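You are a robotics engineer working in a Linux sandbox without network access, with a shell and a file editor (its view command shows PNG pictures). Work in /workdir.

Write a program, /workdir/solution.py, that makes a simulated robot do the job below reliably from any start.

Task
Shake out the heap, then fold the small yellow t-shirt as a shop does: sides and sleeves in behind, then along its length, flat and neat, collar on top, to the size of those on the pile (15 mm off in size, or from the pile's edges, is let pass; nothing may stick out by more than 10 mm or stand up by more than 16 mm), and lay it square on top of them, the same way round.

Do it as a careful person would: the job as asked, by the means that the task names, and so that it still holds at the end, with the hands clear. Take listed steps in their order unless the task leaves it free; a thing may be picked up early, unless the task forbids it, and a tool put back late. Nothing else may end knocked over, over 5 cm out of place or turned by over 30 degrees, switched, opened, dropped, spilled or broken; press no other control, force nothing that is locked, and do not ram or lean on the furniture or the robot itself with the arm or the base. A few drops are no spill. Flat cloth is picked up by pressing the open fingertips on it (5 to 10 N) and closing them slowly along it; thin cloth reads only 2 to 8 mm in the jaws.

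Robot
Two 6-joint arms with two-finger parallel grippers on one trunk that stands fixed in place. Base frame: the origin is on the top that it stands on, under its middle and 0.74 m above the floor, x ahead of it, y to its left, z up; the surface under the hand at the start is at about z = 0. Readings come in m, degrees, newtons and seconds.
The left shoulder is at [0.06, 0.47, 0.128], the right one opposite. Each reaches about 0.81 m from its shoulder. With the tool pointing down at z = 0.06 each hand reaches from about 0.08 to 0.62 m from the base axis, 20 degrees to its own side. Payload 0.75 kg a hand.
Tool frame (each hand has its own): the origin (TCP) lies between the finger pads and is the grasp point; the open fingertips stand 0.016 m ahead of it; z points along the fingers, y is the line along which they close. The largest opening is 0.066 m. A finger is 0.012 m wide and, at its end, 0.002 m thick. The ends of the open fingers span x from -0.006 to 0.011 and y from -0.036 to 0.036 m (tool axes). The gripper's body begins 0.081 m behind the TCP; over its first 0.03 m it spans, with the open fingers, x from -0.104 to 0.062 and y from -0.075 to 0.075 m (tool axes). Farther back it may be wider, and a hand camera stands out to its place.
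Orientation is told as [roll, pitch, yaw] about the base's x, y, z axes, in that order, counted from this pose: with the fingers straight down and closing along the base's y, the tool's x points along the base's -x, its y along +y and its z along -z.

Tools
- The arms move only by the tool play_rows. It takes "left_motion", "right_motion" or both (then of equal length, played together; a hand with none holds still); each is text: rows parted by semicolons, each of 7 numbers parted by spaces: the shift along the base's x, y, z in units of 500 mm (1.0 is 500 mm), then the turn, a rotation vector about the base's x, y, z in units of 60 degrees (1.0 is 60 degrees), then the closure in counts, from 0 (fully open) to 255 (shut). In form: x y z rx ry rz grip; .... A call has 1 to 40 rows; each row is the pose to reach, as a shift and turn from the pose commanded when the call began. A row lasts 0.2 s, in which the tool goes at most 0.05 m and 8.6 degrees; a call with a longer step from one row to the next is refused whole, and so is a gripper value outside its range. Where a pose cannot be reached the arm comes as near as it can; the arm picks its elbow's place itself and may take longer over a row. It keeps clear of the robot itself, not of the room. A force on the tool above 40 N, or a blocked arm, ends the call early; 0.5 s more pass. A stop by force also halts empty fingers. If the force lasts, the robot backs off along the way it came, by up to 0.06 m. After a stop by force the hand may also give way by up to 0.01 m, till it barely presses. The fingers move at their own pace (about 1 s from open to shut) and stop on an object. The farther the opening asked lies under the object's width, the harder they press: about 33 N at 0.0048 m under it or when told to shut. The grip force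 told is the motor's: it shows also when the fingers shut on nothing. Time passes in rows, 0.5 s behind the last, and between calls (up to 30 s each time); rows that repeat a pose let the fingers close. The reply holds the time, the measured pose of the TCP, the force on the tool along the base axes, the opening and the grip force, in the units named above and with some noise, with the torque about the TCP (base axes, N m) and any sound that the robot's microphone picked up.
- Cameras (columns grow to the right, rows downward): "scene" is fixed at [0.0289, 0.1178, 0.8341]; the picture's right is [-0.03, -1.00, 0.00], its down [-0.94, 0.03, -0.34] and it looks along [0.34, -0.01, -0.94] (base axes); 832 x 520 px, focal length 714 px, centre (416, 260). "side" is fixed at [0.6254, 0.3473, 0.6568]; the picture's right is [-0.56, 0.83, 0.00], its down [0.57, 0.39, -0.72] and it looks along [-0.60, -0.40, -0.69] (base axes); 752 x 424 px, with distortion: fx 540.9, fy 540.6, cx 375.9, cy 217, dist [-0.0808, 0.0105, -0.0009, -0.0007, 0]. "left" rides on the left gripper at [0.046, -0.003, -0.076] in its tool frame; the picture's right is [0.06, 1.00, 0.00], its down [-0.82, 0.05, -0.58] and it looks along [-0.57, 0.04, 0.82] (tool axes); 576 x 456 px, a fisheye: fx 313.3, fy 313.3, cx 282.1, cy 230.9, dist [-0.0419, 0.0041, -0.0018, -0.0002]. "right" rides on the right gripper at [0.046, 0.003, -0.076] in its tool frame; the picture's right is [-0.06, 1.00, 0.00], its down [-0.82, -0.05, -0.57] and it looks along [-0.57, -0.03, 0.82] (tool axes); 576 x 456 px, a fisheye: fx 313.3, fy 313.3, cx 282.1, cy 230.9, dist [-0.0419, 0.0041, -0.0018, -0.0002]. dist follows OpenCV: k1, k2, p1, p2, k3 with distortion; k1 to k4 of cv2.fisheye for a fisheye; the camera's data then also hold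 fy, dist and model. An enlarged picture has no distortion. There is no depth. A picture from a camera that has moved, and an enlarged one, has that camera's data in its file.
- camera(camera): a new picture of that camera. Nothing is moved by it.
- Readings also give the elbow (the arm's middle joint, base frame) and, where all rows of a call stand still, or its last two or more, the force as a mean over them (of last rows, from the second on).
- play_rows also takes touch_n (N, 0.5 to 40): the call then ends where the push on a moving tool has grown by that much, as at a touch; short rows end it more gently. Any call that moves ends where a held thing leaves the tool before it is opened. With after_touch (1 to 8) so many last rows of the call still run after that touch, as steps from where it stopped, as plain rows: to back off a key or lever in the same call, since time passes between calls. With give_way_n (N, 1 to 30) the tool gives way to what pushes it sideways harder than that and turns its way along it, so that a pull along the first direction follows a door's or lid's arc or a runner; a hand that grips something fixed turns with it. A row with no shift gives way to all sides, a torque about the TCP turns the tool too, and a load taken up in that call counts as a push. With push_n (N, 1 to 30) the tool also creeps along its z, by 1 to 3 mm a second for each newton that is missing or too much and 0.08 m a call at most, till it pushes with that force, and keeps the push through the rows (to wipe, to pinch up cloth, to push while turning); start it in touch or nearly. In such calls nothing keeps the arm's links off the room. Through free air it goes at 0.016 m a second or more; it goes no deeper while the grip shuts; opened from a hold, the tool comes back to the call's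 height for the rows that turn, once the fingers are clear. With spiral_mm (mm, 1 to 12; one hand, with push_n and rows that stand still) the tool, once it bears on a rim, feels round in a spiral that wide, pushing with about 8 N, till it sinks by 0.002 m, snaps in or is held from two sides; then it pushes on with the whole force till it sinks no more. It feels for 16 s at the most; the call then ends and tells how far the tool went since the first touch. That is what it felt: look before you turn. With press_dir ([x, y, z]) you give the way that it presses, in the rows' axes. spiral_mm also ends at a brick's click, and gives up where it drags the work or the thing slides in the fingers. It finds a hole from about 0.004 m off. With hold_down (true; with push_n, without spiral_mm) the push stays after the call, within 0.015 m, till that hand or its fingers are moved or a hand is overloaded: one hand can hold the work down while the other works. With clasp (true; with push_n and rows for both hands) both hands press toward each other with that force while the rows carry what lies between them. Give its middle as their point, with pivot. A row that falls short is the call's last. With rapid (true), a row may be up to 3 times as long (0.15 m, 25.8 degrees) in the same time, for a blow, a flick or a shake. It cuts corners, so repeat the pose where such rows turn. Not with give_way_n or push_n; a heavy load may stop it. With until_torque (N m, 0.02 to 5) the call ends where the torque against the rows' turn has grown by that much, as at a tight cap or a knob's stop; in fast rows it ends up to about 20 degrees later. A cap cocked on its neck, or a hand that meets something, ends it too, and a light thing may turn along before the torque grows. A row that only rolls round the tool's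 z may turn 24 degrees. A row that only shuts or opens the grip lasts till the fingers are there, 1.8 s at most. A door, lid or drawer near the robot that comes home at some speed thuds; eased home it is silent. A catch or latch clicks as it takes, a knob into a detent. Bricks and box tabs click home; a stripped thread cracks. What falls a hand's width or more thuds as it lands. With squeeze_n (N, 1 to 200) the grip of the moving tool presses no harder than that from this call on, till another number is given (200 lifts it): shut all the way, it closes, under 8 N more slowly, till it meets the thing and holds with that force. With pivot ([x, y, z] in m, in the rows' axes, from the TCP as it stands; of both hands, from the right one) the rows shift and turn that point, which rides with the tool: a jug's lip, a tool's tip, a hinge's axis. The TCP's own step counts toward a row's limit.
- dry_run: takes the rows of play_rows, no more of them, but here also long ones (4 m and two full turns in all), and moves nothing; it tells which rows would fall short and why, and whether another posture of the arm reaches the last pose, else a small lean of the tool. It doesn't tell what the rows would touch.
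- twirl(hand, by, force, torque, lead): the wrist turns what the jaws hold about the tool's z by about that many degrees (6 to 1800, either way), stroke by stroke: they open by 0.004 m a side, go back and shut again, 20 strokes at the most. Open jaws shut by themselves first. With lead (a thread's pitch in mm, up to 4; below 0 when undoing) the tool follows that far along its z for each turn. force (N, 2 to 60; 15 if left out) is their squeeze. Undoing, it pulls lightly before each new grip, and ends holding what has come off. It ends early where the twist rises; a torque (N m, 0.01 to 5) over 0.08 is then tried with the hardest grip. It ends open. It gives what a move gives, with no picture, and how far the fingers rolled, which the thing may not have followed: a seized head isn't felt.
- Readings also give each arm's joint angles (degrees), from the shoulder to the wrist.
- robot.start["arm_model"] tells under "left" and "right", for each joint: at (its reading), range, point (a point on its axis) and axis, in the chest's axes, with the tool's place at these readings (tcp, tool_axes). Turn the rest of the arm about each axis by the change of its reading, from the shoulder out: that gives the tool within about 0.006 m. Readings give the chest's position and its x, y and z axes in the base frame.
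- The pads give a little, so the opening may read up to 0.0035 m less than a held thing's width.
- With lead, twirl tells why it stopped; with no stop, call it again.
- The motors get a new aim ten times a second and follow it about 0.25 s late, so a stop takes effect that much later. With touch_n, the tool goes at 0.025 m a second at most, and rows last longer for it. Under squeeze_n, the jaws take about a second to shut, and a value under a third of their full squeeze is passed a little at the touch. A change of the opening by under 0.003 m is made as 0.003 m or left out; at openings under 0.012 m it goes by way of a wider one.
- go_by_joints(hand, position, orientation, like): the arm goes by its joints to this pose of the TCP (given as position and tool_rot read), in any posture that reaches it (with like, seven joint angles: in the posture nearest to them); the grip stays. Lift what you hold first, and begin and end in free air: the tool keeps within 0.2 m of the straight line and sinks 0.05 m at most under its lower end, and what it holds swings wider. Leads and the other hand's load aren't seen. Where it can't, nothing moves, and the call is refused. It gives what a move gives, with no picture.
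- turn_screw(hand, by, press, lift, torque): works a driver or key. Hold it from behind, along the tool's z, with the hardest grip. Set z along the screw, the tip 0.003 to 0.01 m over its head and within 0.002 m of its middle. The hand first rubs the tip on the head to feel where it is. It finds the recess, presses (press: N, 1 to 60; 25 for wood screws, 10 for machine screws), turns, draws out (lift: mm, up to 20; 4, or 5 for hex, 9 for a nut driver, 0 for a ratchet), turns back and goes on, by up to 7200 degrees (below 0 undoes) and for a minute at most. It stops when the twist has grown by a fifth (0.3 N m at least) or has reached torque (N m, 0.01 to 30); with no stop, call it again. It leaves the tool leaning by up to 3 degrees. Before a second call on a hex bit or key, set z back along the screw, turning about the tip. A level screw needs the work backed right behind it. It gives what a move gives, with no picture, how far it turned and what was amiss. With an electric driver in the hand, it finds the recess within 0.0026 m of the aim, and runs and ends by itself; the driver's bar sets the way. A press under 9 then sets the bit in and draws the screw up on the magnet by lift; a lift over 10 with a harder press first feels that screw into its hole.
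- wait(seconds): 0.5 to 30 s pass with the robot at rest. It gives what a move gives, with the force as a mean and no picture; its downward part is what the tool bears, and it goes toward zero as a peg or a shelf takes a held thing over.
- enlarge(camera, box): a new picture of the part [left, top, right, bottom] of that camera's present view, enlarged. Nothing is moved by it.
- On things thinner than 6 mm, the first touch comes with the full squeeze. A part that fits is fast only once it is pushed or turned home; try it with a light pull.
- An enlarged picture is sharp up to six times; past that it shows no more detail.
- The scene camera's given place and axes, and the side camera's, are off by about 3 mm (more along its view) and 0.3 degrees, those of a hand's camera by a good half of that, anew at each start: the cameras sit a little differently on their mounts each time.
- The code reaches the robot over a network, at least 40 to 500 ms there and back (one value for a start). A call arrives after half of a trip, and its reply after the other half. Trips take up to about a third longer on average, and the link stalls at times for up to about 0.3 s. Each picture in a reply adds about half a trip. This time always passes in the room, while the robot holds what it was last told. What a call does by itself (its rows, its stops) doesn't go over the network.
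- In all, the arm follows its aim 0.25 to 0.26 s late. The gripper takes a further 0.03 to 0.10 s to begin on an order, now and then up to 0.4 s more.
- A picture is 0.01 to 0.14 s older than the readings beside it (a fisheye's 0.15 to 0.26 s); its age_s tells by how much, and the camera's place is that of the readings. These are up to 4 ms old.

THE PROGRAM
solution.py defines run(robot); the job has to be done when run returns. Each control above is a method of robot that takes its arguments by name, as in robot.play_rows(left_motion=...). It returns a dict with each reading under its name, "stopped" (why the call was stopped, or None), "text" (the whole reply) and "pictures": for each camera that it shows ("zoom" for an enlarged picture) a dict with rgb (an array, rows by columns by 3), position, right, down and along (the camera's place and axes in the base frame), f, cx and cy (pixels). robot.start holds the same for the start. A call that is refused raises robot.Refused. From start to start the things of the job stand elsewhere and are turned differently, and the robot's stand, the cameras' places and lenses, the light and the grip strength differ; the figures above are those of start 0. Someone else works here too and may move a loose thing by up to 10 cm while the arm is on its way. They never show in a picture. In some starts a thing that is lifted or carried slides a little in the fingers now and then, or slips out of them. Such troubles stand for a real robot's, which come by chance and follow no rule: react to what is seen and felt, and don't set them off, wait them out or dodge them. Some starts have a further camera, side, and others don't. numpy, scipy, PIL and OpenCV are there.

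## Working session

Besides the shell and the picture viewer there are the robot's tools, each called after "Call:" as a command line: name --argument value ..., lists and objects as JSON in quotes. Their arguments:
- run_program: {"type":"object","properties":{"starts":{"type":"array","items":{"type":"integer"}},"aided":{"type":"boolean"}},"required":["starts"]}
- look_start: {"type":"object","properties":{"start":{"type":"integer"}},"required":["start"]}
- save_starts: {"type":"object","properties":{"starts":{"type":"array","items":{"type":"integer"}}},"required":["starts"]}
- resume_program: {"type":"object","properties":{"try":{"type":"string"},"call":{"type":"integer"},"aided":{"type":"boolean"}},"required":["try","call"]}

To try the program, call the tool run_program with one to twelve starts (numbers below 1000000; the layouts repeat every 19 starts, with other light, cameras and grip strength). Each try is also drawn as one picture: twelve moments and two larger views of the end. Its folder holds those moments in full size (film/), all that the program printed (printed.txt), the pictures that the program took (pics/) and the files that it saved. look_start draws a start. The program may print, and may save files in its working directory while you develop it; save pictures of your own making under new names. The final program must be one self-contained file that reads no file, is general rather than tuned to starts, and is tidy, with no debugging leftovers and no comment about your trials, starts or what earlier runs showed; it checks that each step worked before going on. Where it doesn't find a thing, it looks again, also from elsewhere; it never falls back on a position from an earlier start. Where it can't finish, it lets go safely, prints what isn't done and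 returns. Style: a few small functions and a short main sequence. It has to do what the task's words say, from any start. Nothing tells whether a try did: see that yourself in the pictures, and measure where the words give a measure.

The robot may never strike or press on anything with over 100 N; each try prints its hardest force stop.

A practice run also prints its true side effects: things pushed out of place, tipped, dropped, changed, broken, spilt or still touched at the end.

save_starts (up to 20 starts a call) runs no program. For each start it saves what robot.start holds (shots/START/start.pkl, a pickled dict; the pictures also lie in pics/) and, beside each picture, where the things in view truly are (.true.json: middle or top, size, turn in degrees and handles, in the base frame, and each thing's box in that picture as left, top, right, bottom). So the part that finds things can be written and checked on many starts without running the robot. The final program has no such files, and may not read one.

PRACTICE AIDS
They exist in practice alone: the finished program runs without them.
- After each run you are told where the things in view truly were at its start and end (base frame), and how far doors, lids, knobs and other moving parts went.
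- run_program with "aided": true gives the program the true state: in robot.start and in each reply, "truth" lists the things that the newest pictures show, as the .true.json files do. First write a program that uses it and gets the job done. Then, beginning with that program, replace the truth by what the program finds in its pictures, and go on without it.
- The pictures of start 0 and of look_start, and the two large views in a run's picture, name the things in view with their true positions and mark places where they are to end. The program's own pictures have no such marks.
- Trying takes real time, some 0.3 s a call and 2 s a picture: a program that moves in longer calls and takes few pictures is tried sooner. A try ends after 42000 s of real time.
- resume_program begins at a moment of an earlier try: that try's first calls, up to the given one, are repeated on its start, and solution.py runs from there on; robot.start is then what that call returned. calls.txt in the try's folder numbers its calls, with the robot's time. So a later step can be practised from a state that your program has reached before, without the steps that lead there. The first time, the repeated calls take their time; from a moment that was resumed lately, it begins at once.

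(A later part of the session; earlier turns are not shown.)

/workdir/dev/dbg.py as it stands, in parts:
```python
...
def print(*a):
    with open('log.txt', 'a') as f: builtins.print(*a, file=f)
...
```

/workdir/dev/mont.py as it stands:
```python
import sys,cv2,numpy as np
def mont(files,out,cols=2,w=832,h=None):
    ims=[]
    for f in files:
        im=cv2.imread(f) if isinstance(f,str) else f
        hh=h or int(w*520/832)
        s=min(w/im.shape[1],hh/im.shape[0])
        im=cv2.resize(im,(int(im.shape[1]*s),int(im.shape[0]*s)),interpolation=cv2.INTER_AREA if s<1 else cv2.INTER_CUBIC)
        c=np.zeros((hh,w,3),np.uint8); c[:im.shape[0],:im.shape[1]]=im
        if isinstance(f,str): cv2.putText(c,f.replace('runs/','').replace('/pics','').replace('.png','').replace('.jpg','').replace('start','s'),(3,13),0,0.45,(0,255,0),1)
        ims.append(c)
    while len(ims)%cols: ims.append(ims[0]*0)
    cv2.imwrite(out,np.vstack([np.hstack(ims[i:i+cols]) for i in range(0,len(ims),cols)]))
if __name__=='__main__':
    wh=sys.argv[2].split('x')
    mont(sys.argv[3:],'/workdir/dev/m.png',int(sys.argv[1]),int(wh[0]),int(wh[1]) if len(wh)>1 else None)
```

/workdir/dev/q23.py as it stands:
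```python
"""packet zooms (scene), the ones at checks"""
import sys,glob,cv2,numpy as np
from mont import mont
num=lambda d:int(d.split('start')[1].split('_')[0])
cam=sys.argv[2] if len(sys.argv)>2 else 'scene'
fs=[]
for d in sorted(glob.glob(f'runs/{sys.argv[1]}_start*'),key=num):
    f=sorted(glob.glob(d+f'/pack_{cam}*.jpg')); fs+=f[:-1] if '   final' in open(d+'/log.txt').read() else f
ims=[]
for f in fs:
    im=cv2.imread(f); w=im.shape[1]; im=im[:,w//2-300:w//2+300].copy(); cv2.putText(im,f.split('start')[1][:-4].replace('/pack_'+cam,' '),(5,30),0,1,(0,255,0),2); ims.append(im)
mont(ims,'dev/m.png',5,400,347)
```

Call:
run_program --starts '[3829,3887,3909,3929,3950,3952,3987,1900,1983,2106,3863,2084]' --aided true

```text
start 3829: the program ran to its end; ended at 250 s after 115 calls; force stops 0; side effects: prop pile was pushed out of place; picture: runs/024_start3829/film.png
truly, at the start (base frame, m): small yellow t-shirt middle [0.345, 0.106, 0.023], its own corners (two of the hem, then the upper outer ends) [[0.421, 0.056, 0.002], [0.414, 0.148, 0.015], [0.369, 0.206, 0.01], [0.296, 0.01, 0.001]], the middle of its top edge [0.294, 0.205, 0.013], 24% lying open; lens fluid bottle middle [0.345, -0.217, 0.037], turned -90.0 degrees; white dropper nozzle middle [0.275, -0.217, 0.014], turned 90.0 degrees; blue dropper cap middle [0.21, -0.217, 0.01], turned 90.0 degrees; folded green t-shirt middle [0.396, 0.43, 0.03], turned -60.0 degrees; folded orange t-shirt middle [0.397, 0.437, 0.01], turned -62.0 degrees; green tray middle [0.515, -0.31, 0.011], turned -90.0 degrees; red cloth middle [0.301, -0.399, 0.017], its own corners [[0.217, -0.335, 0.01], [0.269, -0.381, 0.001], [0.283, -0.527, 0.001], [0.404, -0.385, 0.001]], 29% lying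 open
truly, at the end (base frame, m): small yellow t-shirt middle [0.31, 0.181, 0.054], its own corners (two of the hem, then the upper outer ends) [[0.391, 0.215, 0.05], [0.384, 0.141, 0.052], [0.364, 0.165, 0.048], [0.369, 0.142, 0.053]], the middle of its top edge [0.411, 0.193, 0.038], 27% lying open; blue dropper cap middle [0.21, -0.217, 0.01], turned 90.0 degrees; white dropper nozzle middle [0.275, -0.217, 0.014], turned 90.0 degrees; red cloth middle [0.301, -0.399, 0.017], its own corners [[0.217, -0.335, 0.01], [0.269, -0.381, 0.001], [0.283, -0.527, 0.001], [0.404, -0.385, 0.001]], 29% lying open; lens fluid bottle middle [0.345, -0.217, 0.037], turned -90.0 degrees; folded green t-shirt middle [0.309, 0.178, 0.03], turned -89.0 degrees; folded orange t-shirt middle [0.315, 0.183, 0.01], turned -92.0 degrees; green tray middle [0.515, -0.31, 0.011], turned -90.0 degrees; nylon glide ring middle [0.12, -0.645, 0.006], turned 90.0 degrees

start 3887: the program ran to its end; ended at 252 s after 107 calls; force stops 0; side effects: none; picture: runs/024_start3887/film.png
truly, at the start (base frame, m): small yellow t-shirt middle [0.342, 0.114, 0.025], its own corners (two of the hem, then the upper outer ends) [[0.325, 0.087, 0.001], [0.343, 0.009, 0.002], [0.305, 0.041, 0.005], [0.359, 0.172, 0.008]], the middle of its top edge [0.253, 0.052, 0.002], 25% lying open; lens fluid bottle middle [0.345, -0.217, 0.037], turned -90.0 degrees; white dropper nozzle middle [0.275, -0.217, 0.014], turned 90.0 degrees; blue dropper cap middle [0.21, -0.217, 0.01], turned 90.0 degrees; folded green t-shirt middle [0.332, 0.452, 0.03], turned -101.0 degrees; folded orange t-shirt middle [0.336, 0.455, 0.01], turned -104.0 degrees; red cloth middle [0.301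, -0.399, 0.017], its own corners [[0.217, -0.335, 0.01], [0.269, -0.381, 0.001], [0.283, -0.527, 0.001], [0.403, -0.385, 0.001]], 29% lying open; green tray middle [0.515, -0.31, 0.011], turned -90.0 degrees
truly, at the end (base frame, m): small yellow t-shirt middle [0.326, -0.004, 0.018], its own corners (two of the hem, then the upper outer ends) [[0.133, 0.001, 0.002], [0.205, -0.026, 0.005], [0.341, -0.071, 0.02], [0.324, 0.042, 0.001]], the middle of its top edge [0.462, -0.028, 0.002], 34% lying open; folded green t-shirt middle [0.325, 0.441, 0.03], turned -100.0 degrees; folded orange t-shirt middle [0.329, 0.445, 0.01], turned -103.0 degrees; blue dropper cap middle [0.21, -0.217, 0.01], turned 90.0 degrees; white dropper nozzle middle [0.275, -0.217, 0.014], turned 90.0 degrees; red cloth middle [0.301, -0.399, 0.017], its own corners [[0.217, -0.335, 0.01], [0.269, -0.381, 0.001], [0.283, -0.527, 0.001], [0.403, -0.385, 0.001]], 29% lying open; lens fluid bottle middle [0.345, -0.217, 0.037], turned -90.0 degrees; green tray middle [0.515, -0.31, 0.011], turned -90.0 degrees

start 3909: the program ran to its end; ended at 275 s after 117 calls; force stops 0; side effects: none; picture: runs/024_start3909/film.png
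truly, at the start (base frame, m): small yellow t-shirt middle [0.326, 0.101, 0.023], its own corners (two of the hem, then the upper outer ends) [[0.237, 0.119, 0.002], [0.278, 0.036, 0.014], [0.341, -0.001, 0.01], [0.335, 0.208, 0.001]], the middle of its top edge [0.411, 0.028, 0.013], 24% lying open; lens fluid bottle middle [0.345, -0.217, 0.037], turned -90.0 degrees; white dropper nozzle middle [0.275, -0.217, 0.014], turned 90.0 degrees; blue dropper cap middle [0.21, -0.217, 0.01], turned 90.0 degrees; folded green t-shirt middle [0.318, 0.465, 0.03], turned -102.0 degrees; folded orange t-shirt middle [0.322, 0.469, 0.01], turned -105.0 degrees; green tray middle [0.515, -0.31, 0.011], turned -90.0 degrees; red cloth middle [0.301, -0.399, 0.017], its own corners [[0.217, -0.335, 0.01], [0.269, -0.381, 0.001], [0.283, -0.527, 0.001], [0.404, -0.385, 0.001]], 29% lying open
truly, at the end (base frame, m): small yellow t-shirt middle [0.458, 0.047, 0.006], its own corners (two of the hem, then the upper outer ends) [[0.279, 0.178, 0.002], [0.296, -0.105, 0.008], [0.489, -0.156, 0.003], [0.545, 0.251, 0.017]], the middle of its top edge [0.451, 0.067, 0.002], 72% lying open; folded green t-shirt middle [0.318, 0.465, 0.03], turned -102.0 degrees; folded orange t-shirt middle [0.322, 0.469, 0.01], turned -105.0 degrees; blue dropper cap middle [0.21, -0.217, 0.01], turned 90.0 degrees; white dropper nozzle middle [0.275, -0.217, 0.014], turned 90.0 degrees; red cloth middle [0.301, -0.399, 0.017], its own corners [[0.217, -0.335, 0.01], [0.269, -0.381, 0.001], [0.283, -0.527, 0.001], [0.404, -0.385, 0.001]], 29% lying open; lens fluid bottle middle [0.345, -0.217, 0.037], turned -90.0 degrees; green tray middle [0.515, -0.31, 0.011], turned -90.0 degrees; nylon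 glide ring middle [0.12, -0.645, 0.006], turned 90.0 degrees

start 3929: the program ran to its end; ended at 312 s after 128 calls; force stops 0; side effects: prop pile was pushed out of place; picture: runs/024_start3929/film.png
truly, at the start (base frame, m): small yellow t-shirt middle [0.338, 0.114, 0.023], its own corners (two of the hem, then the upper outer ends) [[0.414, 0.165, 0.002], [0.327, 0.194, 0.014], [0.255, 0.176, 0.01], [0.407, 0.032, 0.001]], the middle of its top edge [0.227, 0.106, 0.013], 24% lying open; lens fluid bottle middle [0.345, -0.217, 0.037], turned -90.0 degrees; white dropper nozzle middle [0.275, -0.217, 0.014], turned 90.0 degrees; folded green t-shirt middle [0.385, 0.462, 0.03], turned -105.0 degrees; blue dropper cap middle [0.21, -0.217, 0.01], turned 90.0 degrees; folded orange t-shirt middle [0.389, 0.466, 0.01], turned -107.0 degrees; green tray middle [0.515, -0.31, 0.011], turned -90.0 degrees; red cloth middle [0.301, -0.399, 0.017], its own corners [[0.217, -0.335, 0.01], [0.269, -0.381, 0.001], [0.283, -0.527, 0.001], [0.404, -0.385, 0.001]], 29% lying open
truly, at the end (base frame, m): small yellow t-shirt middle [0.299, 0.16, 0.055], its own corners (two of the hem, then the upper outer ends) [[0.325, 0.186, 0.042], [0.346, 0.173, 0.042], [0.371, 0.162, 0.042], [0.337, 0.136, 0.054]], the middle of its top edge [0.419, 0.174, 0.042], 30% lying open; blue dropper cap middle [0.21, -0.217, 0.01], turned 90.0 degrees; white dropper nozzle middle [0.275, -0.217, 0.014], turned 90.0 degrees; red cloth middle [0.301, -0.399, 0.017], its own corners [[0.217, -0.335, 0.01], [0.269, -0.381, 0.001], [0.283, -0.527, 0.001], [0.404, -0.385, 0.001]], 29% lying open; lens fluid bottle middle [0.345, -0.217, 0.037], turned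 -90.0 degrees; folded green t-shirt middle [0.322, 0.168, 0.03], turned -90.0 degrees; folded orange t-shirt middle [0.328, 0.173, 0.01], turned -93.0 degrees; green tray middle [0.515, -0.31, 0.011], turned -90.0 degrees

start 3950: the program ran to its end; ended at 238 s after 117 calls; force stops 0; side effects: prop pile was pushed out of place; picture: runs/024_start3950/film.png
truly, at the start (base frame, m): small yellow t-shirt middle [0.326, 0.099, 0.025], its own corners (two of the hem, then the upper outer ends) [[0.35, 0.119, 0.001], [0.359, 0.199, 0.002], [0.384, 0.156, 0.005], [0.29, 0.05, 0.008]], the middle of its top edge [0.43, 0.129, 0.002], 25% lying open; folded green t-shirt middle [0.347, 0.374, 0.03], turned -67.0 degrees; folded orange t-shirt middle [0.349, 0.385, 0.01], turned -70.0 degrees; lens fluid bottle middle [0.345, -0.217, 0.037], turned -90.0 degrees; white dropper nozzle middle [0.275, -0.217, 0.014], turned 90.0 degrees; blue dropper cap middle [0.21, -0.217, 0.01], turned 90.0 degrees; green tray middle [0.515, -0.31, 0.011], turned -90.0 degrees; red cloth middle [0.301, -0.399, 0.017], its own corners [[0.217, -0.335, 0.01], [0.269, -0.381, 0.001], [0.283, -0.527, 0.001], [0.404, -0.385, 0.001]], 29% lying open
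truly, at the end (base frame, m): small yellow t-shirt middle [0.311, 0.19, 0.053], its own corners (two of the hem, then the upper outer ends) [[0.408, 0.248, 0.045], [0.397, 0.186, 0.051], [0.367, 0.235, 0.058], [0.352, 0.157, 0.058]], the middle of its top edge [0.399, 0.202, 0.047], 26% lying open; blue dropper cap middle [0.21, -0.217, 0.01], turned 90.0 degrees; white dropper nozzle middle [0.275, -0.217, 0.014], turned 90.0 degrees; lens fluid bottle middle [0.345, -0.217, 0.037], turned -90.0 degrees; red cloth middle [0.301, -0.399, 0.017], its own corners [[0.217, -0.335, 0.01], [0.269, -0.381, 0.001], [0.283, -0.527, 0.001], [0.404, -0.385, 0.001]], 29% lying open; folded green t-shirt middle [0.315, 0.184, 0.03], turned -89.0 degrees; folded orange t-shirt middle [0.321, 0.19, 0.01], turned -91.0 degrees; green tray middle [0.515, -0.31, 0.011], turned -90.0 degrees

start 3952: the program ran to its end; ended at 241 s after 124 calls; force stops 0; side effects: prop pile was pushed out of place; picture: runs/024_start3952/film.png
truly, at the start (base frame, m): small yellow t-shirt middle [0.334, 0.095, 0.023], its own corners (two of the hem, then the upper outer ends) [[0.269, 0.031, 0.002], [0.36, 0.019, 0.014], [0.426, 0.051, 0.01], [0.25, 0.163, 0.001]], the middle of its top edge [0.441, 0.124, 0.013], 24% lying open; lens fluid bottle middle [0.345, -0.217, 0.037], turned -90.0 degrees; white dropper nozzle middle [0.275, -0.217, 0.014], turned 90.0 degrees; blue dropper cap middle [0.21, -0.217, 0.01], turned 90.0 degrees; folded green t-shirt middle [0.339, 0.412, 0.03], turned -125.0 degrees; folded orange t-shirt middle [0.34, 0.416, 0.01], turned -128.0 degrees; red cloth middle [0.301, -0.399, 0.017], its own corners [[0.217, -0.335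, 0.01], [0.269, -0.381, 0.001], [0.283, -0.527, 0.001], [0.403, -0.385, 0.001]], 29% lying open; green tray middle [0.515, -0.31, 0.011], turned -90.0 degrees
truly, at the end (base frame, m): small yellow t-shirt middle [0.307, 0.186, 0.054], its own corners (two of the hem, then the upper outer ends) [[0.384, 0.237, 0.042], [0.389, 0.185, 0.046], [0.367, 0.227, 0.045], [0.327, 0.145, 0.06]], the middle of its top edge [0.402, 0.177, 0.042], 26% lying open; blue dropper cap middle [0.21, -0.217, 0.01], turned 90.0 degrees; white dropper nozzle middle [0.275, -0.217, 0.014], turned 90.0 degrees; red cloth middle [0.301, -0.399, 0.017], its own corners [[0.217, -0.335, 0.01], [0.269, -0.381, 0.001], [0.283, -0.527, 0.001], [0.403, -0.385, 0.001]], 29% lying open; lens fluid bottle middle [0.345, -0.217, 0.037], turned -90.0 degrees; folded green t-shirt middle [0.316, 0.185, 0.03], turned -89.0 degrees; folded orange t-shirt middle [0.322, 0.191, 0.01], turned -92.0 degrees; green tray middle [0.515, -0.31, 0.011], turned -90.0 degrees; nylon glide ring middle [0.12, -0.645, 0.006], turned 90.0 degrees

start 3987: the program ran to its end; ended at 286 s after 125 calls; force stops 0; side effects: prop pile was pushed out of place; picture: runs/024_start3987/film.png
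truly, at the start (base frame, m): small yellow t-shirt middle [0.346, 0.108, 0.025], its own corners (two of the hem, then the upper outer ends) [[0.316, 0.096, 0.001], [0.286, 0.022, 0.002], [0.274, 0.07, 0.005], [0.394, 0.146, 0.008]], the middle of its top edge [0.237, 0.109, 0.002], 25% lying open; lens fluid bottle middle [0.345, -0.217, 0.037], turned -90.0 degrees; white dropper nozzle middle [0.275, -0.217, 0.014], turned 90.0 degrees; blue dropper cap middle [0.21, -0.217, 0.01], turned 90.0 degrees; folded green t-shirt middle [0.434, 0.466, 0.03], turned -114.0 degrees; folded orange t-shirt middle [0.437, 0.467, 0.01], turned -117.0 degrees; green tray middle [0.515, -0.31, 0.011], turned -90.0 degrees; red cloth middle [0.301, -0.399, 0.017], its own corners [[0.217, -0.335, 0.01], [0.269, -0.381, 0.001], [0.283, -0.527, 0.001], [0.404, -0.385, 0.001]], 29% lying open
truly, at the end (base frame, m): small yellow t-shirt middle [0.315, 0.175, 0.053], its own corners (two of the hem, then the upper outer ends) [[0.415, 0.207, 0.047], [0.417, 0.147, 0.046], [0.346, 0.207, 0.053], [0.341, 0.128, 0.054]], the middle of its top edge [0.409, 0.168, 0.05], 26% lying open; blue dropper cap middle [0.21, -0.217, 0.01], turned 90.0 degrees; white dropper nozzle middle [0.275, -0.217, 0.014], turned 90.0 degrees; red cloth middle [0.301, -0.399, 0.017], its own corners [[0.217, -0.335, 0.01], [0.269, -0.381, 0.001], [0.283, -0.527, 0.001], [0.404, -0.385, 0.001]], 29% lying open; lens fluid bottle middle [0.345, -0.217, 0.037], turned -90.0 degrees; folded green t-shirt middle [0.308, 0.183, 0.03], turned -91.0 degrees; folded orange t-shirt middle [0.314, 0.188, 0.01], turned -93.0 degrees; green tray middle [0.515, -0.31, 0.011], turned -90.0 degrees

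start 1900: the program ran to its end; ended at 258 s after 115 calls; force stops 0; side effects: prop pile was pushed out of place; picture: runs/024_start1900/film.png
truly, at the start (base frame, m): small yellow t-shirt middle [0.334, 0.095, 0.023], its own corners (two of the hem, then the upper outer ends) [[0.269, 0.031, 0.002], [0.36, 0.019, 0.014], [0.426, 0.051, 0.01], [0.25, 0.163, 0.001]], the middle of its top edge [0.441, 0.124, 0.013], 24% lying open; lens fluid bottle middle [0.345, -0.217, 0.037], turned -90.0 degrees; white dropper nozzle middle [0.275, -0.217, 0.014], turned 90.0 degrees; blue dropper cap middle [0.21, -0.217, 0.01], turned 90.0 degrees; folded green t-shirt middle [0.339, 0.412, 0.03], turned -125.0 degrees; folded orange t-shirt middle [0.34, 0.416, 0.01], turned -128.0 degrees; green tray middle [0.515, -0.31, 0.011], turned -90.0 degrees; red cloth middle [0.301, -0.399, 0.017], its own corners [[0.217, -0.335, 0.01], [0.269, -0.381, 0.001], [0.283, -0.527, 0.001], [0.403, -0.385, 0.001]], 29% lying open
truly, at the end (base frame, m): small yellow t-shirt middle [0.318, 0.185, 0.053], its own corners (two of the hem, then the upper outer ends) [[0.414, 0.261, 0.044], [0.409, 0.162, 0.048], [0.375, 0.195, 0.05], [0.35, 0.163, 0.057]], the middle of its top edge [0.413, 0.166, 0.048], 27% lying open; blue dropper cap middle [0.21, -0.217, 0.01], turned 90.0 degrees; white dropper nozzle middle [0.275, -0.217, 0.014], turned 90.0 degrees; red cloth middle [0.301, -0.399, 0.017], its own corners [[0.217, -0.335, 0.01], [0.269, -0.381, 0.001], [0.283, -0.527, 0.001], [0.403, -0.385, 0.001]], 29% lying open; lens fluid bottle middle [0.345, -0.217, 0.037], turned -90.0 degrees; folded green t-shirt middle [0.319, 0.182, 0.03],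 turned -91.0 degrees; folded orange t-shirt middle [0.324, 0.187, 0.01], turned -94.0 degrees; green tray middle [0.515, -0.31, 0.011], turned -90.0 degrees; nylon glide ring middle [0.12, -0.645, 0.006], turned 90.0 degrees

start 1983: the program ran to its end; ended at 254 s after 115 calls; force stops 0; side effects: prop pile was pushed out of place; picture: runs/024_start1983/film.png
truly, at the start (base frame, m): small yellow t-shirt middle [0.337, 0.096, 0.023], its own corners (two of the hem, then the upper outer ends) [[0.302, 0.012, 0.002], [0.391, 0.035, 0.015], [0.441, 0.091, 0.01], [0.234, 0.125, 0.001]], the middle of its top edge [0.426, 0.164, 0.013], 24% lying open; lens fluid bottle middle [0.345, -0.217, 0.037], turned -90.0 degrees; white dropper nozzle middle [0.275, -0.217, 0.014], turned 90.0 degrees; blue dropper cap middle [0.21, -0.217, 0.01], turned 90.0 degrees; folded green t-shirt middle [0.415, 0.385, 0.03], turned -104.0 degrees; folded orange t-shirt middle [0.42, 0.389, 0.01], turned -106.0 degrees; green tray middle [0.515, -0.31, 0.011], turned -90.0 degrees
truly, at the end (base frame, m): small yellow t-shirt middle [0.307, 0.19, 0.054], its own corners (two of the hem, then the upper outer ends) [[0.381, 0.257, 0.044], [0.378, 0.154, 0.046], [0.352, 0.182, 0.054], [0.373, 0.183, 0.051]], the middle of its top edge [0.408, 0.179, 0.048], 29% lying open; blue dropper cap middle [0.21, -0.217, 0.01], turned 90.0 degrees; white dropper nozzle middle [0.275, -0.217, 0.014], turned 90.0 degrees; lens fluid bottle middle [0.345, -0.217, 0.037], turned -90.0 degrees; red cloth middle [0.301, -0.399, 0.017], its own corners [[0.217, -0.335, 0.01], [0.269, -0.381, 0.001], [0.283, -0.527, 0.001], [0.404, -0.385, 0.001]], 29% lying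 open; folded green t-shirt middle [0.316, 0.188, 0.03], turned -91.0 degrees; folded orange t-shirt middle [0.322, 0.193, 0.01], turned -94.0 degrees; green tray middle [0.515, -0.31, 0.011], turned -90.0 degrees

start 2106: the program ran to its end; ended at 269 s after 125 calls; force stops 0; side effects: prop pile was pushed out of place; picture: runs/024_start2106/film.png
truly, at the start (base frame, m): small yellow t-shirt middle [0.346, 0.108, 0.025], its own corners (two of the hem, then the upper outer ends) [[0.316, 0.096, 0.001], [0.286, 0.022, 0.002], [0.274, 0.07, 0.005], [0.394, 0.145, 0.008]], the middle of its top edge [0.237, 0.109, 0.002], 25% lying open; lens fluid bottle middle [0.345, -0.217, 0.037], turned -90.0 degrees; white dropper nozzle middle [0.275, -0.217, 0.014], turned 90.0 degrees; blue dropper cap middle [0.21, -0.217, 0.01], turned 90.0 degrees; green tray middle [0.515, -0.31, 0.011], turned -90.0 degrees; folded green t-shirt middle [0.434, 0.465, 0.03], turned -114.0 degrees; red cloth middle [0.301, -0.399, 0.017], its own corners [[0.217, -0.335, 0.01], [0.269, -0.381, 0.001], [0.283, -0.527, 0.001], [0.403, -0.385, 0.001]], 29% lying open; folded orange t-shirt middle [0.437, 0.467, 0.01], turned -117.0 degrees
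truly, at the end (base frame, m): small yellow t-shirt middle [0.313, 0.181, 0.053], its own corners (two of the hem, then the upper outer ends) [[0.388, 0.211, 0.049], [0.408, 0.138, 0.045], [0.342, 0.216, 0.056], [0.34, 0.143, 0.058]], the middle of its top edge [0.413, 0.181, 0.041], 27% lying open; blue dropper cap middle [0.21, -0.217, 0.01], turned 90.0 degrees; white dropper nozzle middle [0.275, -0.217, 0.014], turned 90.0 degrees; red cloth middle [0.301, -0.399, 0.017], its own corners [[0.217, -0.335, 0.01], [0.269, -0.381, 0.001], [0.283, -0.527, 0.001], [0.403, -0.385, 0.001]], 29% lying open; lens fluid bottle middle [0.345, -0.217, 0.037], turned -90.0 degrees; folded green t-shirt middle [0.314, 0.188, 0.03], turned -91.0 degrees; folded orange t-shirt middle [0.32, 0.193, 0.01], turned -94.0 degrees; green tray middle [0.515, -0.31, 0.011], turned -90.0 degrees

start 3863: the program ran to its end; ended at 392 s after 169 calls; force stops 0; side effects: prop pile was pushed out of place; picture: runs/024_start3863/film.png
truly, at the start (base frame, m): small yellow t-shirt middle [0.329, 0.113, 0.023], its own corners (two of the hem, then the upper outer ends) [[0.326, 0.204, 0.002], [0.255, 0.145, 0.014], [0.233, 0.074, 0.01], [0.435, 0.128, 0.001]], the middle of its top edge [0.277, 0.014, 0.013], 24% lying open; folded green t-shirt middle [0.3, 0.453, 0.03], turned -103.0 degrees; lens fluid bottle middle [0.345, -0.217, 0.037], turned -90.0 degrees; folded orange t-shirt middle [0.305, 0.457, 0.01], turned -105.0 degrees; white dropper nozzle middle [0.275, -0.217, 0.014], turned 90.0 degrees; blue dropper cap middle [0.21, -0.217, 0.01], turned 90.0 degrees; green tray middle [0.515, -0.31, 0.011], turned -90.0 degrees; red cloth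 middle [0.301, -0.399, 0.017], its own corners [[0.217, -0.335, 0.01], [0.269, -0.381, 0.001], [0.283, -0.527, 0.001], [0.403, -0.385, 0.001]], 29% lying open
truly, at the end (base frame, m): small yellow t-shirt middle [0.308, 0.168, 0.053], its own corners (two of the hem, then the upper outer ends) [[0.346, 0.188, 0.042], [0.358, 0.167, 0.046], [0.354, 0.192, 0.048], [0.386, 0.119, 0.047]], the middle of its top edge [0.422, 0.157, 0.04], 30% lying open; blue dropper cap middle [0.21, -0.217, 0.01], turned 90.0 degrees; white dropper nozzle middle [0.275, -0.217, 0.014], turned 90.0 degrees; red cloth middle [0.301, -0.399, 0.017], its own corners [[0.217, -0.335, 0.01], [0.269, -0.381, 0.001], [0.283, -0.527, 0.001], [0.403, -0.385, 0.001]], 29% lying open; lens fluid bottle middle [0.345, -0.217, 0.037], turned -90.0 degrees; folded green t-shirt middle [0.319, 0.171, 0.03], turned -90.0 degrees; folded orange t-shirt middle [0.325, 0.177, 0.01], turned -92.0 degrees; green tray middle [0.515, -0.31, 0.011], turned -90.0 degrees; nylon glide ring middle [0.12, -0.645, 0.006], turned 90.0 degrees

start 2084: the program ran to its end; ended at 277 s after 126 calls; force stops 0; side effects: prop pile was pushed out of place; picture: runs/024_start2084/film.png
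truly, at the start (base frame, m): small yellow t-shirt middle [0.325, 0.111, 0.025], its own corners (two of the hem, then the upper outer ends) [[0.354, 0.097, 0.001], [0.43, 0.124, 0.002], [0.402, 0.083, 0.005], [0.266, 0.122, 0.008]], the middle of its top edge [0.397, 0.03, 0.002], 25% lying open; folded green t-shirt middle [0.416, 0.441, 0.03], turned -122.0 degrees; folded orange t-shirt middle [0.417, 0.446, 0.01], turned -124.0 degrees; lens fluid bottle middle [0.345, -0.217, 0.037], turned -90.0 degrees; white dropper nozzle middle [0.275, -0.217, 0.014], turned 90.0 degrees; blue dropper cap middle [0.21, -0.217, 0.01], turned 90.0 degrees; red cloth middle [0.301, -0.399, 0.017], its own corners [[0.217, -0.335, 0.01], [0.269, -0.381, 0.001], [0.283, -0.527, 0.001], [0.403, -0.385, 0.001]], 29% lying open; green tray middle [0.515, -0.31, 0.011], turned -90.0 degrees
truly, at the end (base frame, m): small yellow t-shirt middle [0.313, 0.186, 0.053], its own corners (two of the hem, then the upper outer ends) [[0.39, 0.206, 0.05], [0.408, 0.166, 0.049], [0.35, 0.225, 0.057], [0.354, 0.141, 0.057]], the middle of its top edge [0.405, 0.195, 0.045], 26% lying open; blue dropper cap middle [0.21, -0.217, 0.01], turned 90.0 degrees; white dropper nozzle middle [0.275, -0.217, 0.014], turned 90.0 degrees; red cloth middle [0.301, -0.399, 0.017], its own corners [[0.217, -0.335, 0.01], [0.269, -0.381, 0.001], [0.283, -0.527, 0.001], [0.403, -0.385, 0.001]], 29% lying open; lens fluid bottle middle [0.345, -0.217, 0.037], turned -90.0 degrees; folded green t-shirt middle [0.311, 0.187, 0.03], turned -92.0 degrees; folded orange t-shirt middle [0.316, 0.192, 0.01], turned -94.0 degrees; green tray middle [0.515, -0.31, 0.011], turned -90.0 degrees
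```

```bash
cd /workdir; python3 dev/q22.py 024 | grep -v CAPPED | cut -c1-200; python3 dev/q23.py 024
```

```text
== 1900 [0.056]
  83s 03 TH FACE True True scene 9.589
  153s 05  strip 0.003 [393,155] [144,150,154] w [152,146,148,153,147] neck -19 own [28,-7,16,-28]
  251s 09  packet [201,186] lo [-96,-80] hi [106,105] w [184,170,159] neck [91,-18] hem [[91,77],[87,-22]] top 0.074
       check 0.006 0.015 0.01 4.708 FAILED
== 1983 [0.044]
  80s 03 TH FACE True True scene 9.111
  150s 05  strip 0.003 [391,166] [148,154,163] w [148,149,153,158,164] neck -34 own [28,-26,-19,-36]
  247s 09  packet [209,181] lo [-107,-87] hi [105,98] w [174,181,163] neck [94,-8] hem [[65,69],[64,-34]] top 0.076
       check 0.01 0.008 0.008 4.112 FAILED
== 2084 [0.056]
  106s 04 THH FACE True True scene 10.25
  176s 06  strip 0.005 [389,151] [145,148,150] w [149,148,149,148,147] neck 14 own [17,-15,49,-46]
  271s 10  packet [202,174] lo [-96,-81] hi [114,93] w [173,164,155] neck [90,14] hem [[75,24],[94,-15]] top 0.074
       check 0.006 0.015 0.007 5.647 FAILED
== 2106 [0.056]
  102s 04 THH FACE True True scene 9.790
  168s 06  strip 0.002 [385,156] [141,151,156] w [140,152,155,154,143] neck 3 own [19,-11,43,-41]
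  263s 10  packet [205,177] lo [-96,-95] hi [110,82] w [168,171,171] neck [97,-5] hem [[71,25],[92,-48]] top 0.074
       check 0.006 0.01 0.007 0.372 ok
== 3829 [0.044]
  77s 03 TH FACE True True scene 9.464
  146s 05  strip 0.01 [390,159] [140,150,158] w [144,141,150,156,158] neck -6 own [10,-37,6,-38]
  244s 09  packet [205,187] lo [-99,-83] hi [107,104] w [184,162,154] neck [97,18] hem [[77,40],[70,-34]] top 0.073
       check 0.007 0.014 0.01 1.349 FAILED
== 3863 [0.044]
  130s 05 TCH FACE False False scene 0.285
  214s 08 H FACE True True scene 10.28
  278s 10  strip 0.003 [388,150] [141,144,147] w [146,142,147,142,145] neck 1 own [2,-22,-1,-49]
  386s 14  packet [221,182] lo [-112,-98] hi [110,86] w [178,176,150] neck [108,-14] hem [[32,17],[44,-4]] top 0.075
       check 0.022 0.013 0.007 -3.081 FAILED
== 3887 [0.056]
  77s 03 TH FACE True True scene 9.605
  148s 05  strip 0.004 [388,178] [148,156,171] w [178,160,155,154,147] neck -6 own [52,19,33,-25]
  191s 08  Beginning again: the folded sides have come undone.
== 3909 [0.044]
  106s 04 TCH FACE True True scene 8.766
  170s 06  strip 0.003 [389,143] [129,132,137] w [136,130,131,130,134] neck -22 own [11,-41,48,-10]
  170s 06  Shaking out again: the sides are not folded in evenly.
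== 3929 [0.056]
  116s 04 TCH FACE True True scene 10.51
  192s 06  strip 0.003 [406,154] [133,143,152] w [152,146,144,141,136] neck 16 own [0,19,49,-7]
  303s 10  packet [232,176] lo [-126,-92] hi [106,84] w [164,173,169] neck [102,10] hem [[8,22],[29,9]] top 0.08
       check 0.033 0.026 0.009 0.009 FAILED
== 3950 [0.044]
  74s 03 TH FACE True True scene 9.516
  137s 05  strip 0.003 [391,158] [147,151,156] w [153,151,150,152,147] neck 3 own [33,3,74,-45]
  233s 09  packet [203,182] lo [-102,-77] hi [105,104] w [181,175,154] neck [80,22] hem [[90,68],[78,6]] top 0.07
       check 0.004 0.014 0.009 3.205 FAILED
== 3952 [0.056]
  82s 03 TH FACE True True scene None
  144s 05  strip 0.012 [393,144] [136,139,142] w [137,138,139,139,143] neck -1 own [19,8,46,-30]
  236s 09  packet [208,166] lo [-105,-74] hi [109,93] w [161,162,143] neck [90,-5] hem [[72,55],[77,3]] top 0.074
       check 0.014 0.016 0.009 5.599 FAILED
== 3987 [0.044]
  108s 04 THH FACE True True scene 7.215
  178s 06  strip 0.002 [393,154] [141,146,149] w [153,142,147,149,145] neck 8 own [30,0,33,-37]
  279s 10  packet [197,174] lo [-89,-92] hi [112,80] w [171,163,155] neck [92,-9] hem [[97,30],[100,-30]] top 0.073
       check 0.006 0.012 0.007 -4.953 ok
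```

View /workdir/dev/m.png

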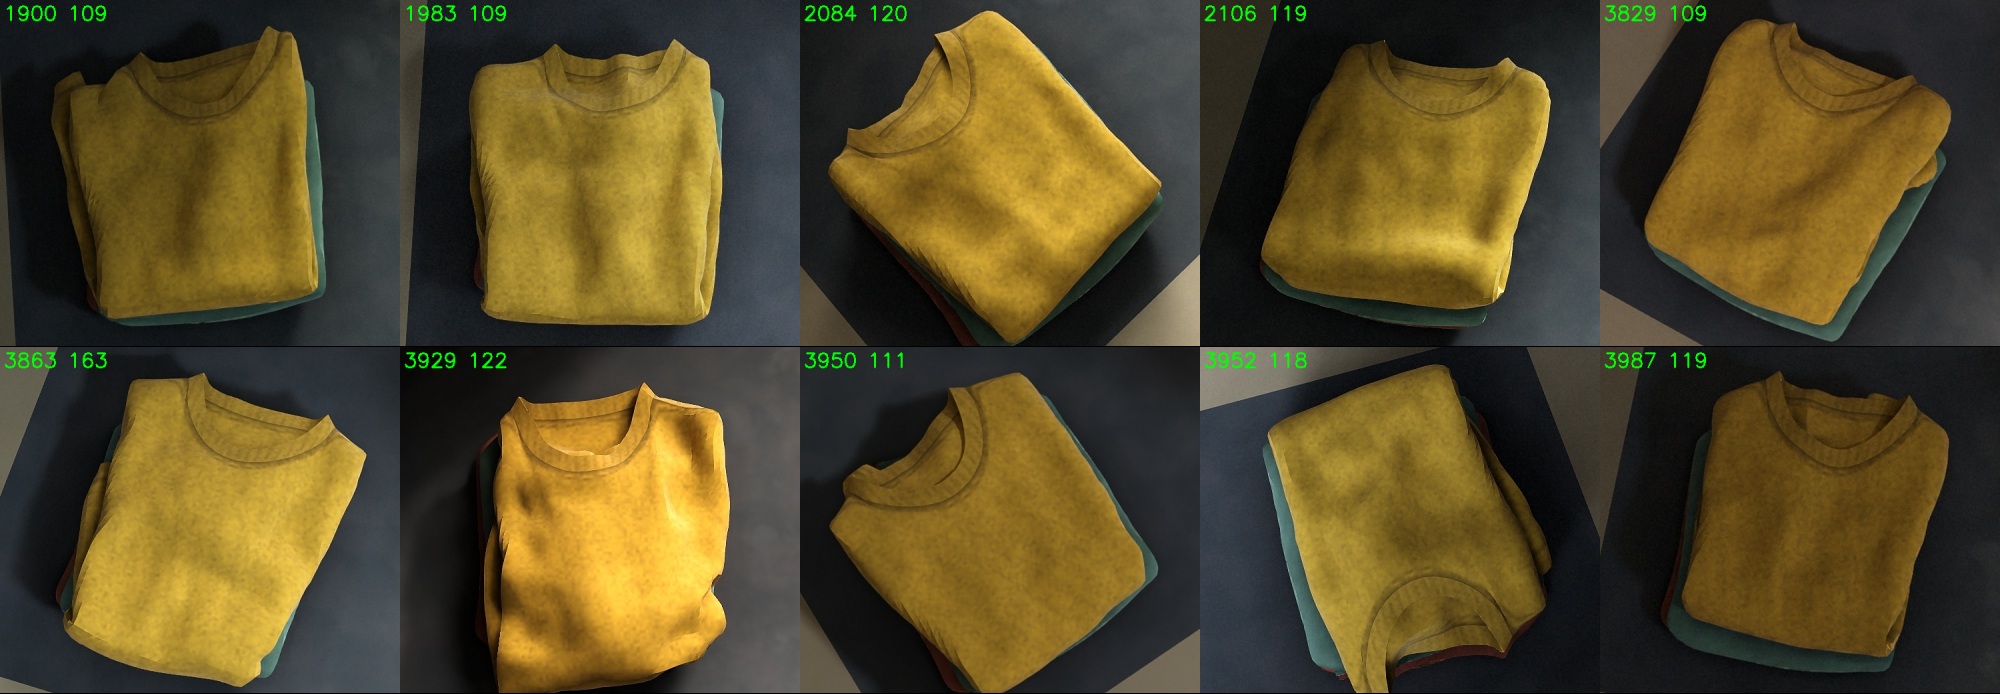

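```bash
cd /workdir; cat > dev/q26.py <<'EOF'
import sys,glob,re,json,numpy as np
num=lambda d:int(d.split('start')[1].split('_')[0])
for d in sorted(glob.glob(f'runs/{sys.argv[1]}_start*'),key=num):
    T=open(d+'/log.txt').read()
    for part in T.split('   strip1')[1:]:
        L=part.split('   packet')[0].split('\n')
        s=[l.split()[5] for l in L if l.startswith('   settle')]
        g=[('S' if 'shut' in l else '')+'/'.join(re.findall(r' w([\d.]+)',l)) for l in L if l.count('|')==2 and 'settle' not in l and 'park' not in l][1:-3]
        e=[' '.join(re.findall(r' e(\[[-\d,]+\])',l)) for l in L if 'shut' in l]
        print(num(d),*s,*g,*e)
EOF
python3 dev/q26.py 024 | cut -c1-220; sed -n '/strip1/,/ pat /p' runs/024_start3863/log.txt | cut -c1-170;  python3 dev/mont.py 5 400x250 runs/024_start*/snap*.jpg
```

```text
1900 [1.465,0.0] [1.066,0.0] S6.3/6.9 6.3/6.9 5.9/6.6 5.9/6.6 5.9/6.6 5.9/6.6 [2,-2,6] [0,1,12]
1983 [-0.688,-0.012] [-3.189,-0.054] S6.1/7.8 6.0/7.1 6.0/7.0 6.0/7.0 6.0/7.0 5.8/7.0 [1,-2,5] [2,0,6]
2084 [-0.007,-0.0] [0.5,0.02] S6.4/7.1 6.4/7.0 6.4/6.9 6.4/6.9 6.4/6.9 6.4/6.9 [4,-3,5] [0,0,11]
2106 [-3.742,-0.087] [0.058,0.001] S6.1/6.1 6.1/5.0 6.1/5.0 6.1/5.0 6.1/5.0 5.8/5.0 [4,-2,6] [1,2,-1]
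3829 [2.966,0.046] [-0.744,-0.011] S5.2/7.0 5.2/6.4 5.2/6.1 5.2/6.1 4.9/6.1 4.9/6.1 [-2,-4,5] [-1,0,11]
3863 [2.142,0.168] [0.64,0.05] S4.2/6.7 4.4/4.4 4.4/4.4 4.4/4.4 4.2/4.4 4.2/4.4 [1,-2,8] [-1,1,5] [3,-4,7]
3887 [-6,-5,11]
3929 [1.022,-0.025] [1.409,-0.034] S4.6/6.5 7.2/6.5 7.2/6.1 7.2/6.1 7.2/6.1 6.8/6.1 [1,-3,5] [2,-1,9] [7,-8,5]
3950 [0.859,0.013] [-3.979,-0.06] S5.1/6.2 5.1/5.5 5.1/5.3 5.1/5.1 5.1/5.1 5.1/5.1 [1,-4,10] [-2,1,13] [0,-5,9]
3952 [1.174,0.0] [0.915,0.0] S6.7/5.6 6.5/5.4 6.5/5.4 6.5/5.2 6.5/5.2 6.3/5.4 [3,-1,7] [-1,2,12]
3987 [-3.662,-0.114] [0.526,0.016] S6.7/6.3 6.5/6.1 6.5/6.1 6.5/5.3 6.5/5.3 6.3/5.3 [5,0,7] [0,2,0]
   strip1 [0.318,-0.001,4.491] [0.385,0.156]
   profile [[0.075,-0.075],[0.071,-0.077],[0.074,-0.074],[0.075,-0.071]] neck [0.188,-0.0] own [[-0.18,0.003],[-0.184,-0.021],[0.093,-0.003],[0.116,-0.05]]
#131 318.6s/3672 fold_onto/pinch | l [313,15,33] e[-1,1,-3] F[1,-2,3] w44.1 | r [316,-23,33] e[-1,-2,-1] F[1,1,2] w42.6
#132 319.9s/3681 pinch/settle | l [314,14,14] e[-2,1,-1] F[1,-1,6] w44.1 | r [317,-21,14] e[-4,-4,-3] F[-4,-5,5] w42.4
#133 322.0s/3711 pinch/settle | l [314,14,3] e[-1,-1,9] F[-1,1,8] w43.9 | r [317,-21,3] e[-4,-3,8] F[-5,-5,8] w42.4
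#134 324.1s/3739 pinch/settle | l [314,14,3] e[-2,-1,11] F[-4,3,8] w43.9 | r [317,-21,3] e[1,1,7] F[2,1,9] w42.4
   settle left 12.289 13.89 [6.431,-6.014] [2.142,0.168] [-2.372,-1.032]
   settle right 10.554 10.108 [6.43,-5.177] [0.64,0.05] [0.846,1.113]
#141 332.8s/3869 fold_onto/pinch/shut | l [314,14,3] e[1,-2,8] F[1,1,9] w4.2 | r [317,-21,3] e[-1,1,5] F[-2,-3,10] w6.7
#142 334.3s/3891 fold_shirt/fold_onto/let_go | l [314,14,3] e[10,0,9] F[5,-2,12] w51.0
#143 339.4s/3968 fold_shirt/fold_onto/shut | l [314,14,3] e[3,-4,7] F[1,-2,14] w4.6
#144 342.1s/4005 fold_onto | l [313,12,285] e[0,-1,-21] F[-1,2,-6] w4.4 | r [316,-20,285] e[-2,1,-19] F[1,2,-3] w4.4
#145 345.6s/4050 fold_onto | l [431,188,265] e[0,-2,-16] F[10,-5,4] w4.4 | r [431,156,265] e[-4,1,-13] F[-5,-5,-1] w4.4
#148 347.9s/4084 fold_onto | l [377,190,213] e[-1,-3,-14] F[9,-6,1] w4.4 | r [381,155,210] e[-7,3,-14] F[0,3,0] w4.4
#149 349.7s/4116 fold_onto | l [310,197,155] e[-9,-8,-10] F[6,-14,-3] w4.2 | r [316,147,154] e[-18,10,-12] F[6,21,3] w4.4
#150 351.6s/4154 fold_onto | l [253,201,73] e[-5,-6,-3] F[5,-18,-5] w4.2 | r [262,140,75] e[-23,11,-3] F[1,23,2] w4.4
#151 357.4s/4233 fold_shirt/fold_onto/let_go | l [253,201,73] e[-1,3,-8] F[3,-6,-2] w24.1 | r [262,140,75] e[-3,-1,-10] F[1,5,0] w24.4
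#152 359.1s/4255 fold_onto | l [221,191,119] e[-3,6,-13] F[0,-1,-5] w24.1 | r [223,150,121] e[-1,-6,-28] F[1,0,-5] w24.4
#153 361.4s/4261 fold_onto | l [229,292,181] e[-3,3,-8] F[-3,2,-4] w24.1 | r [229,52,181] e[-2,1,-9] F[-3,-12,-5] w24.4
#154 364.8s/4263 fold_onto/park | l [280,470,200] e[-4,1,-7] F[-4,0,-4] w24.1 | r [200,-300,200] e[0,1,-1] F[3,4,1] w24.4
#155 365.7s/4264 fold_shirt/fold_onto/park/jump | l [280,470,200] e[-3,1,-5] F[-5,1,-4] w24.1
#156 366.6s/4264 fold_shirt/fold_onto/park/jump | r [200,-300,200] e[0,1,-2] F[2,4,3] w24.4
#157 375.4s/4343 pat | l [292,125,104] e[-1,5,-13] F[-2,3,-4] w48.3
```

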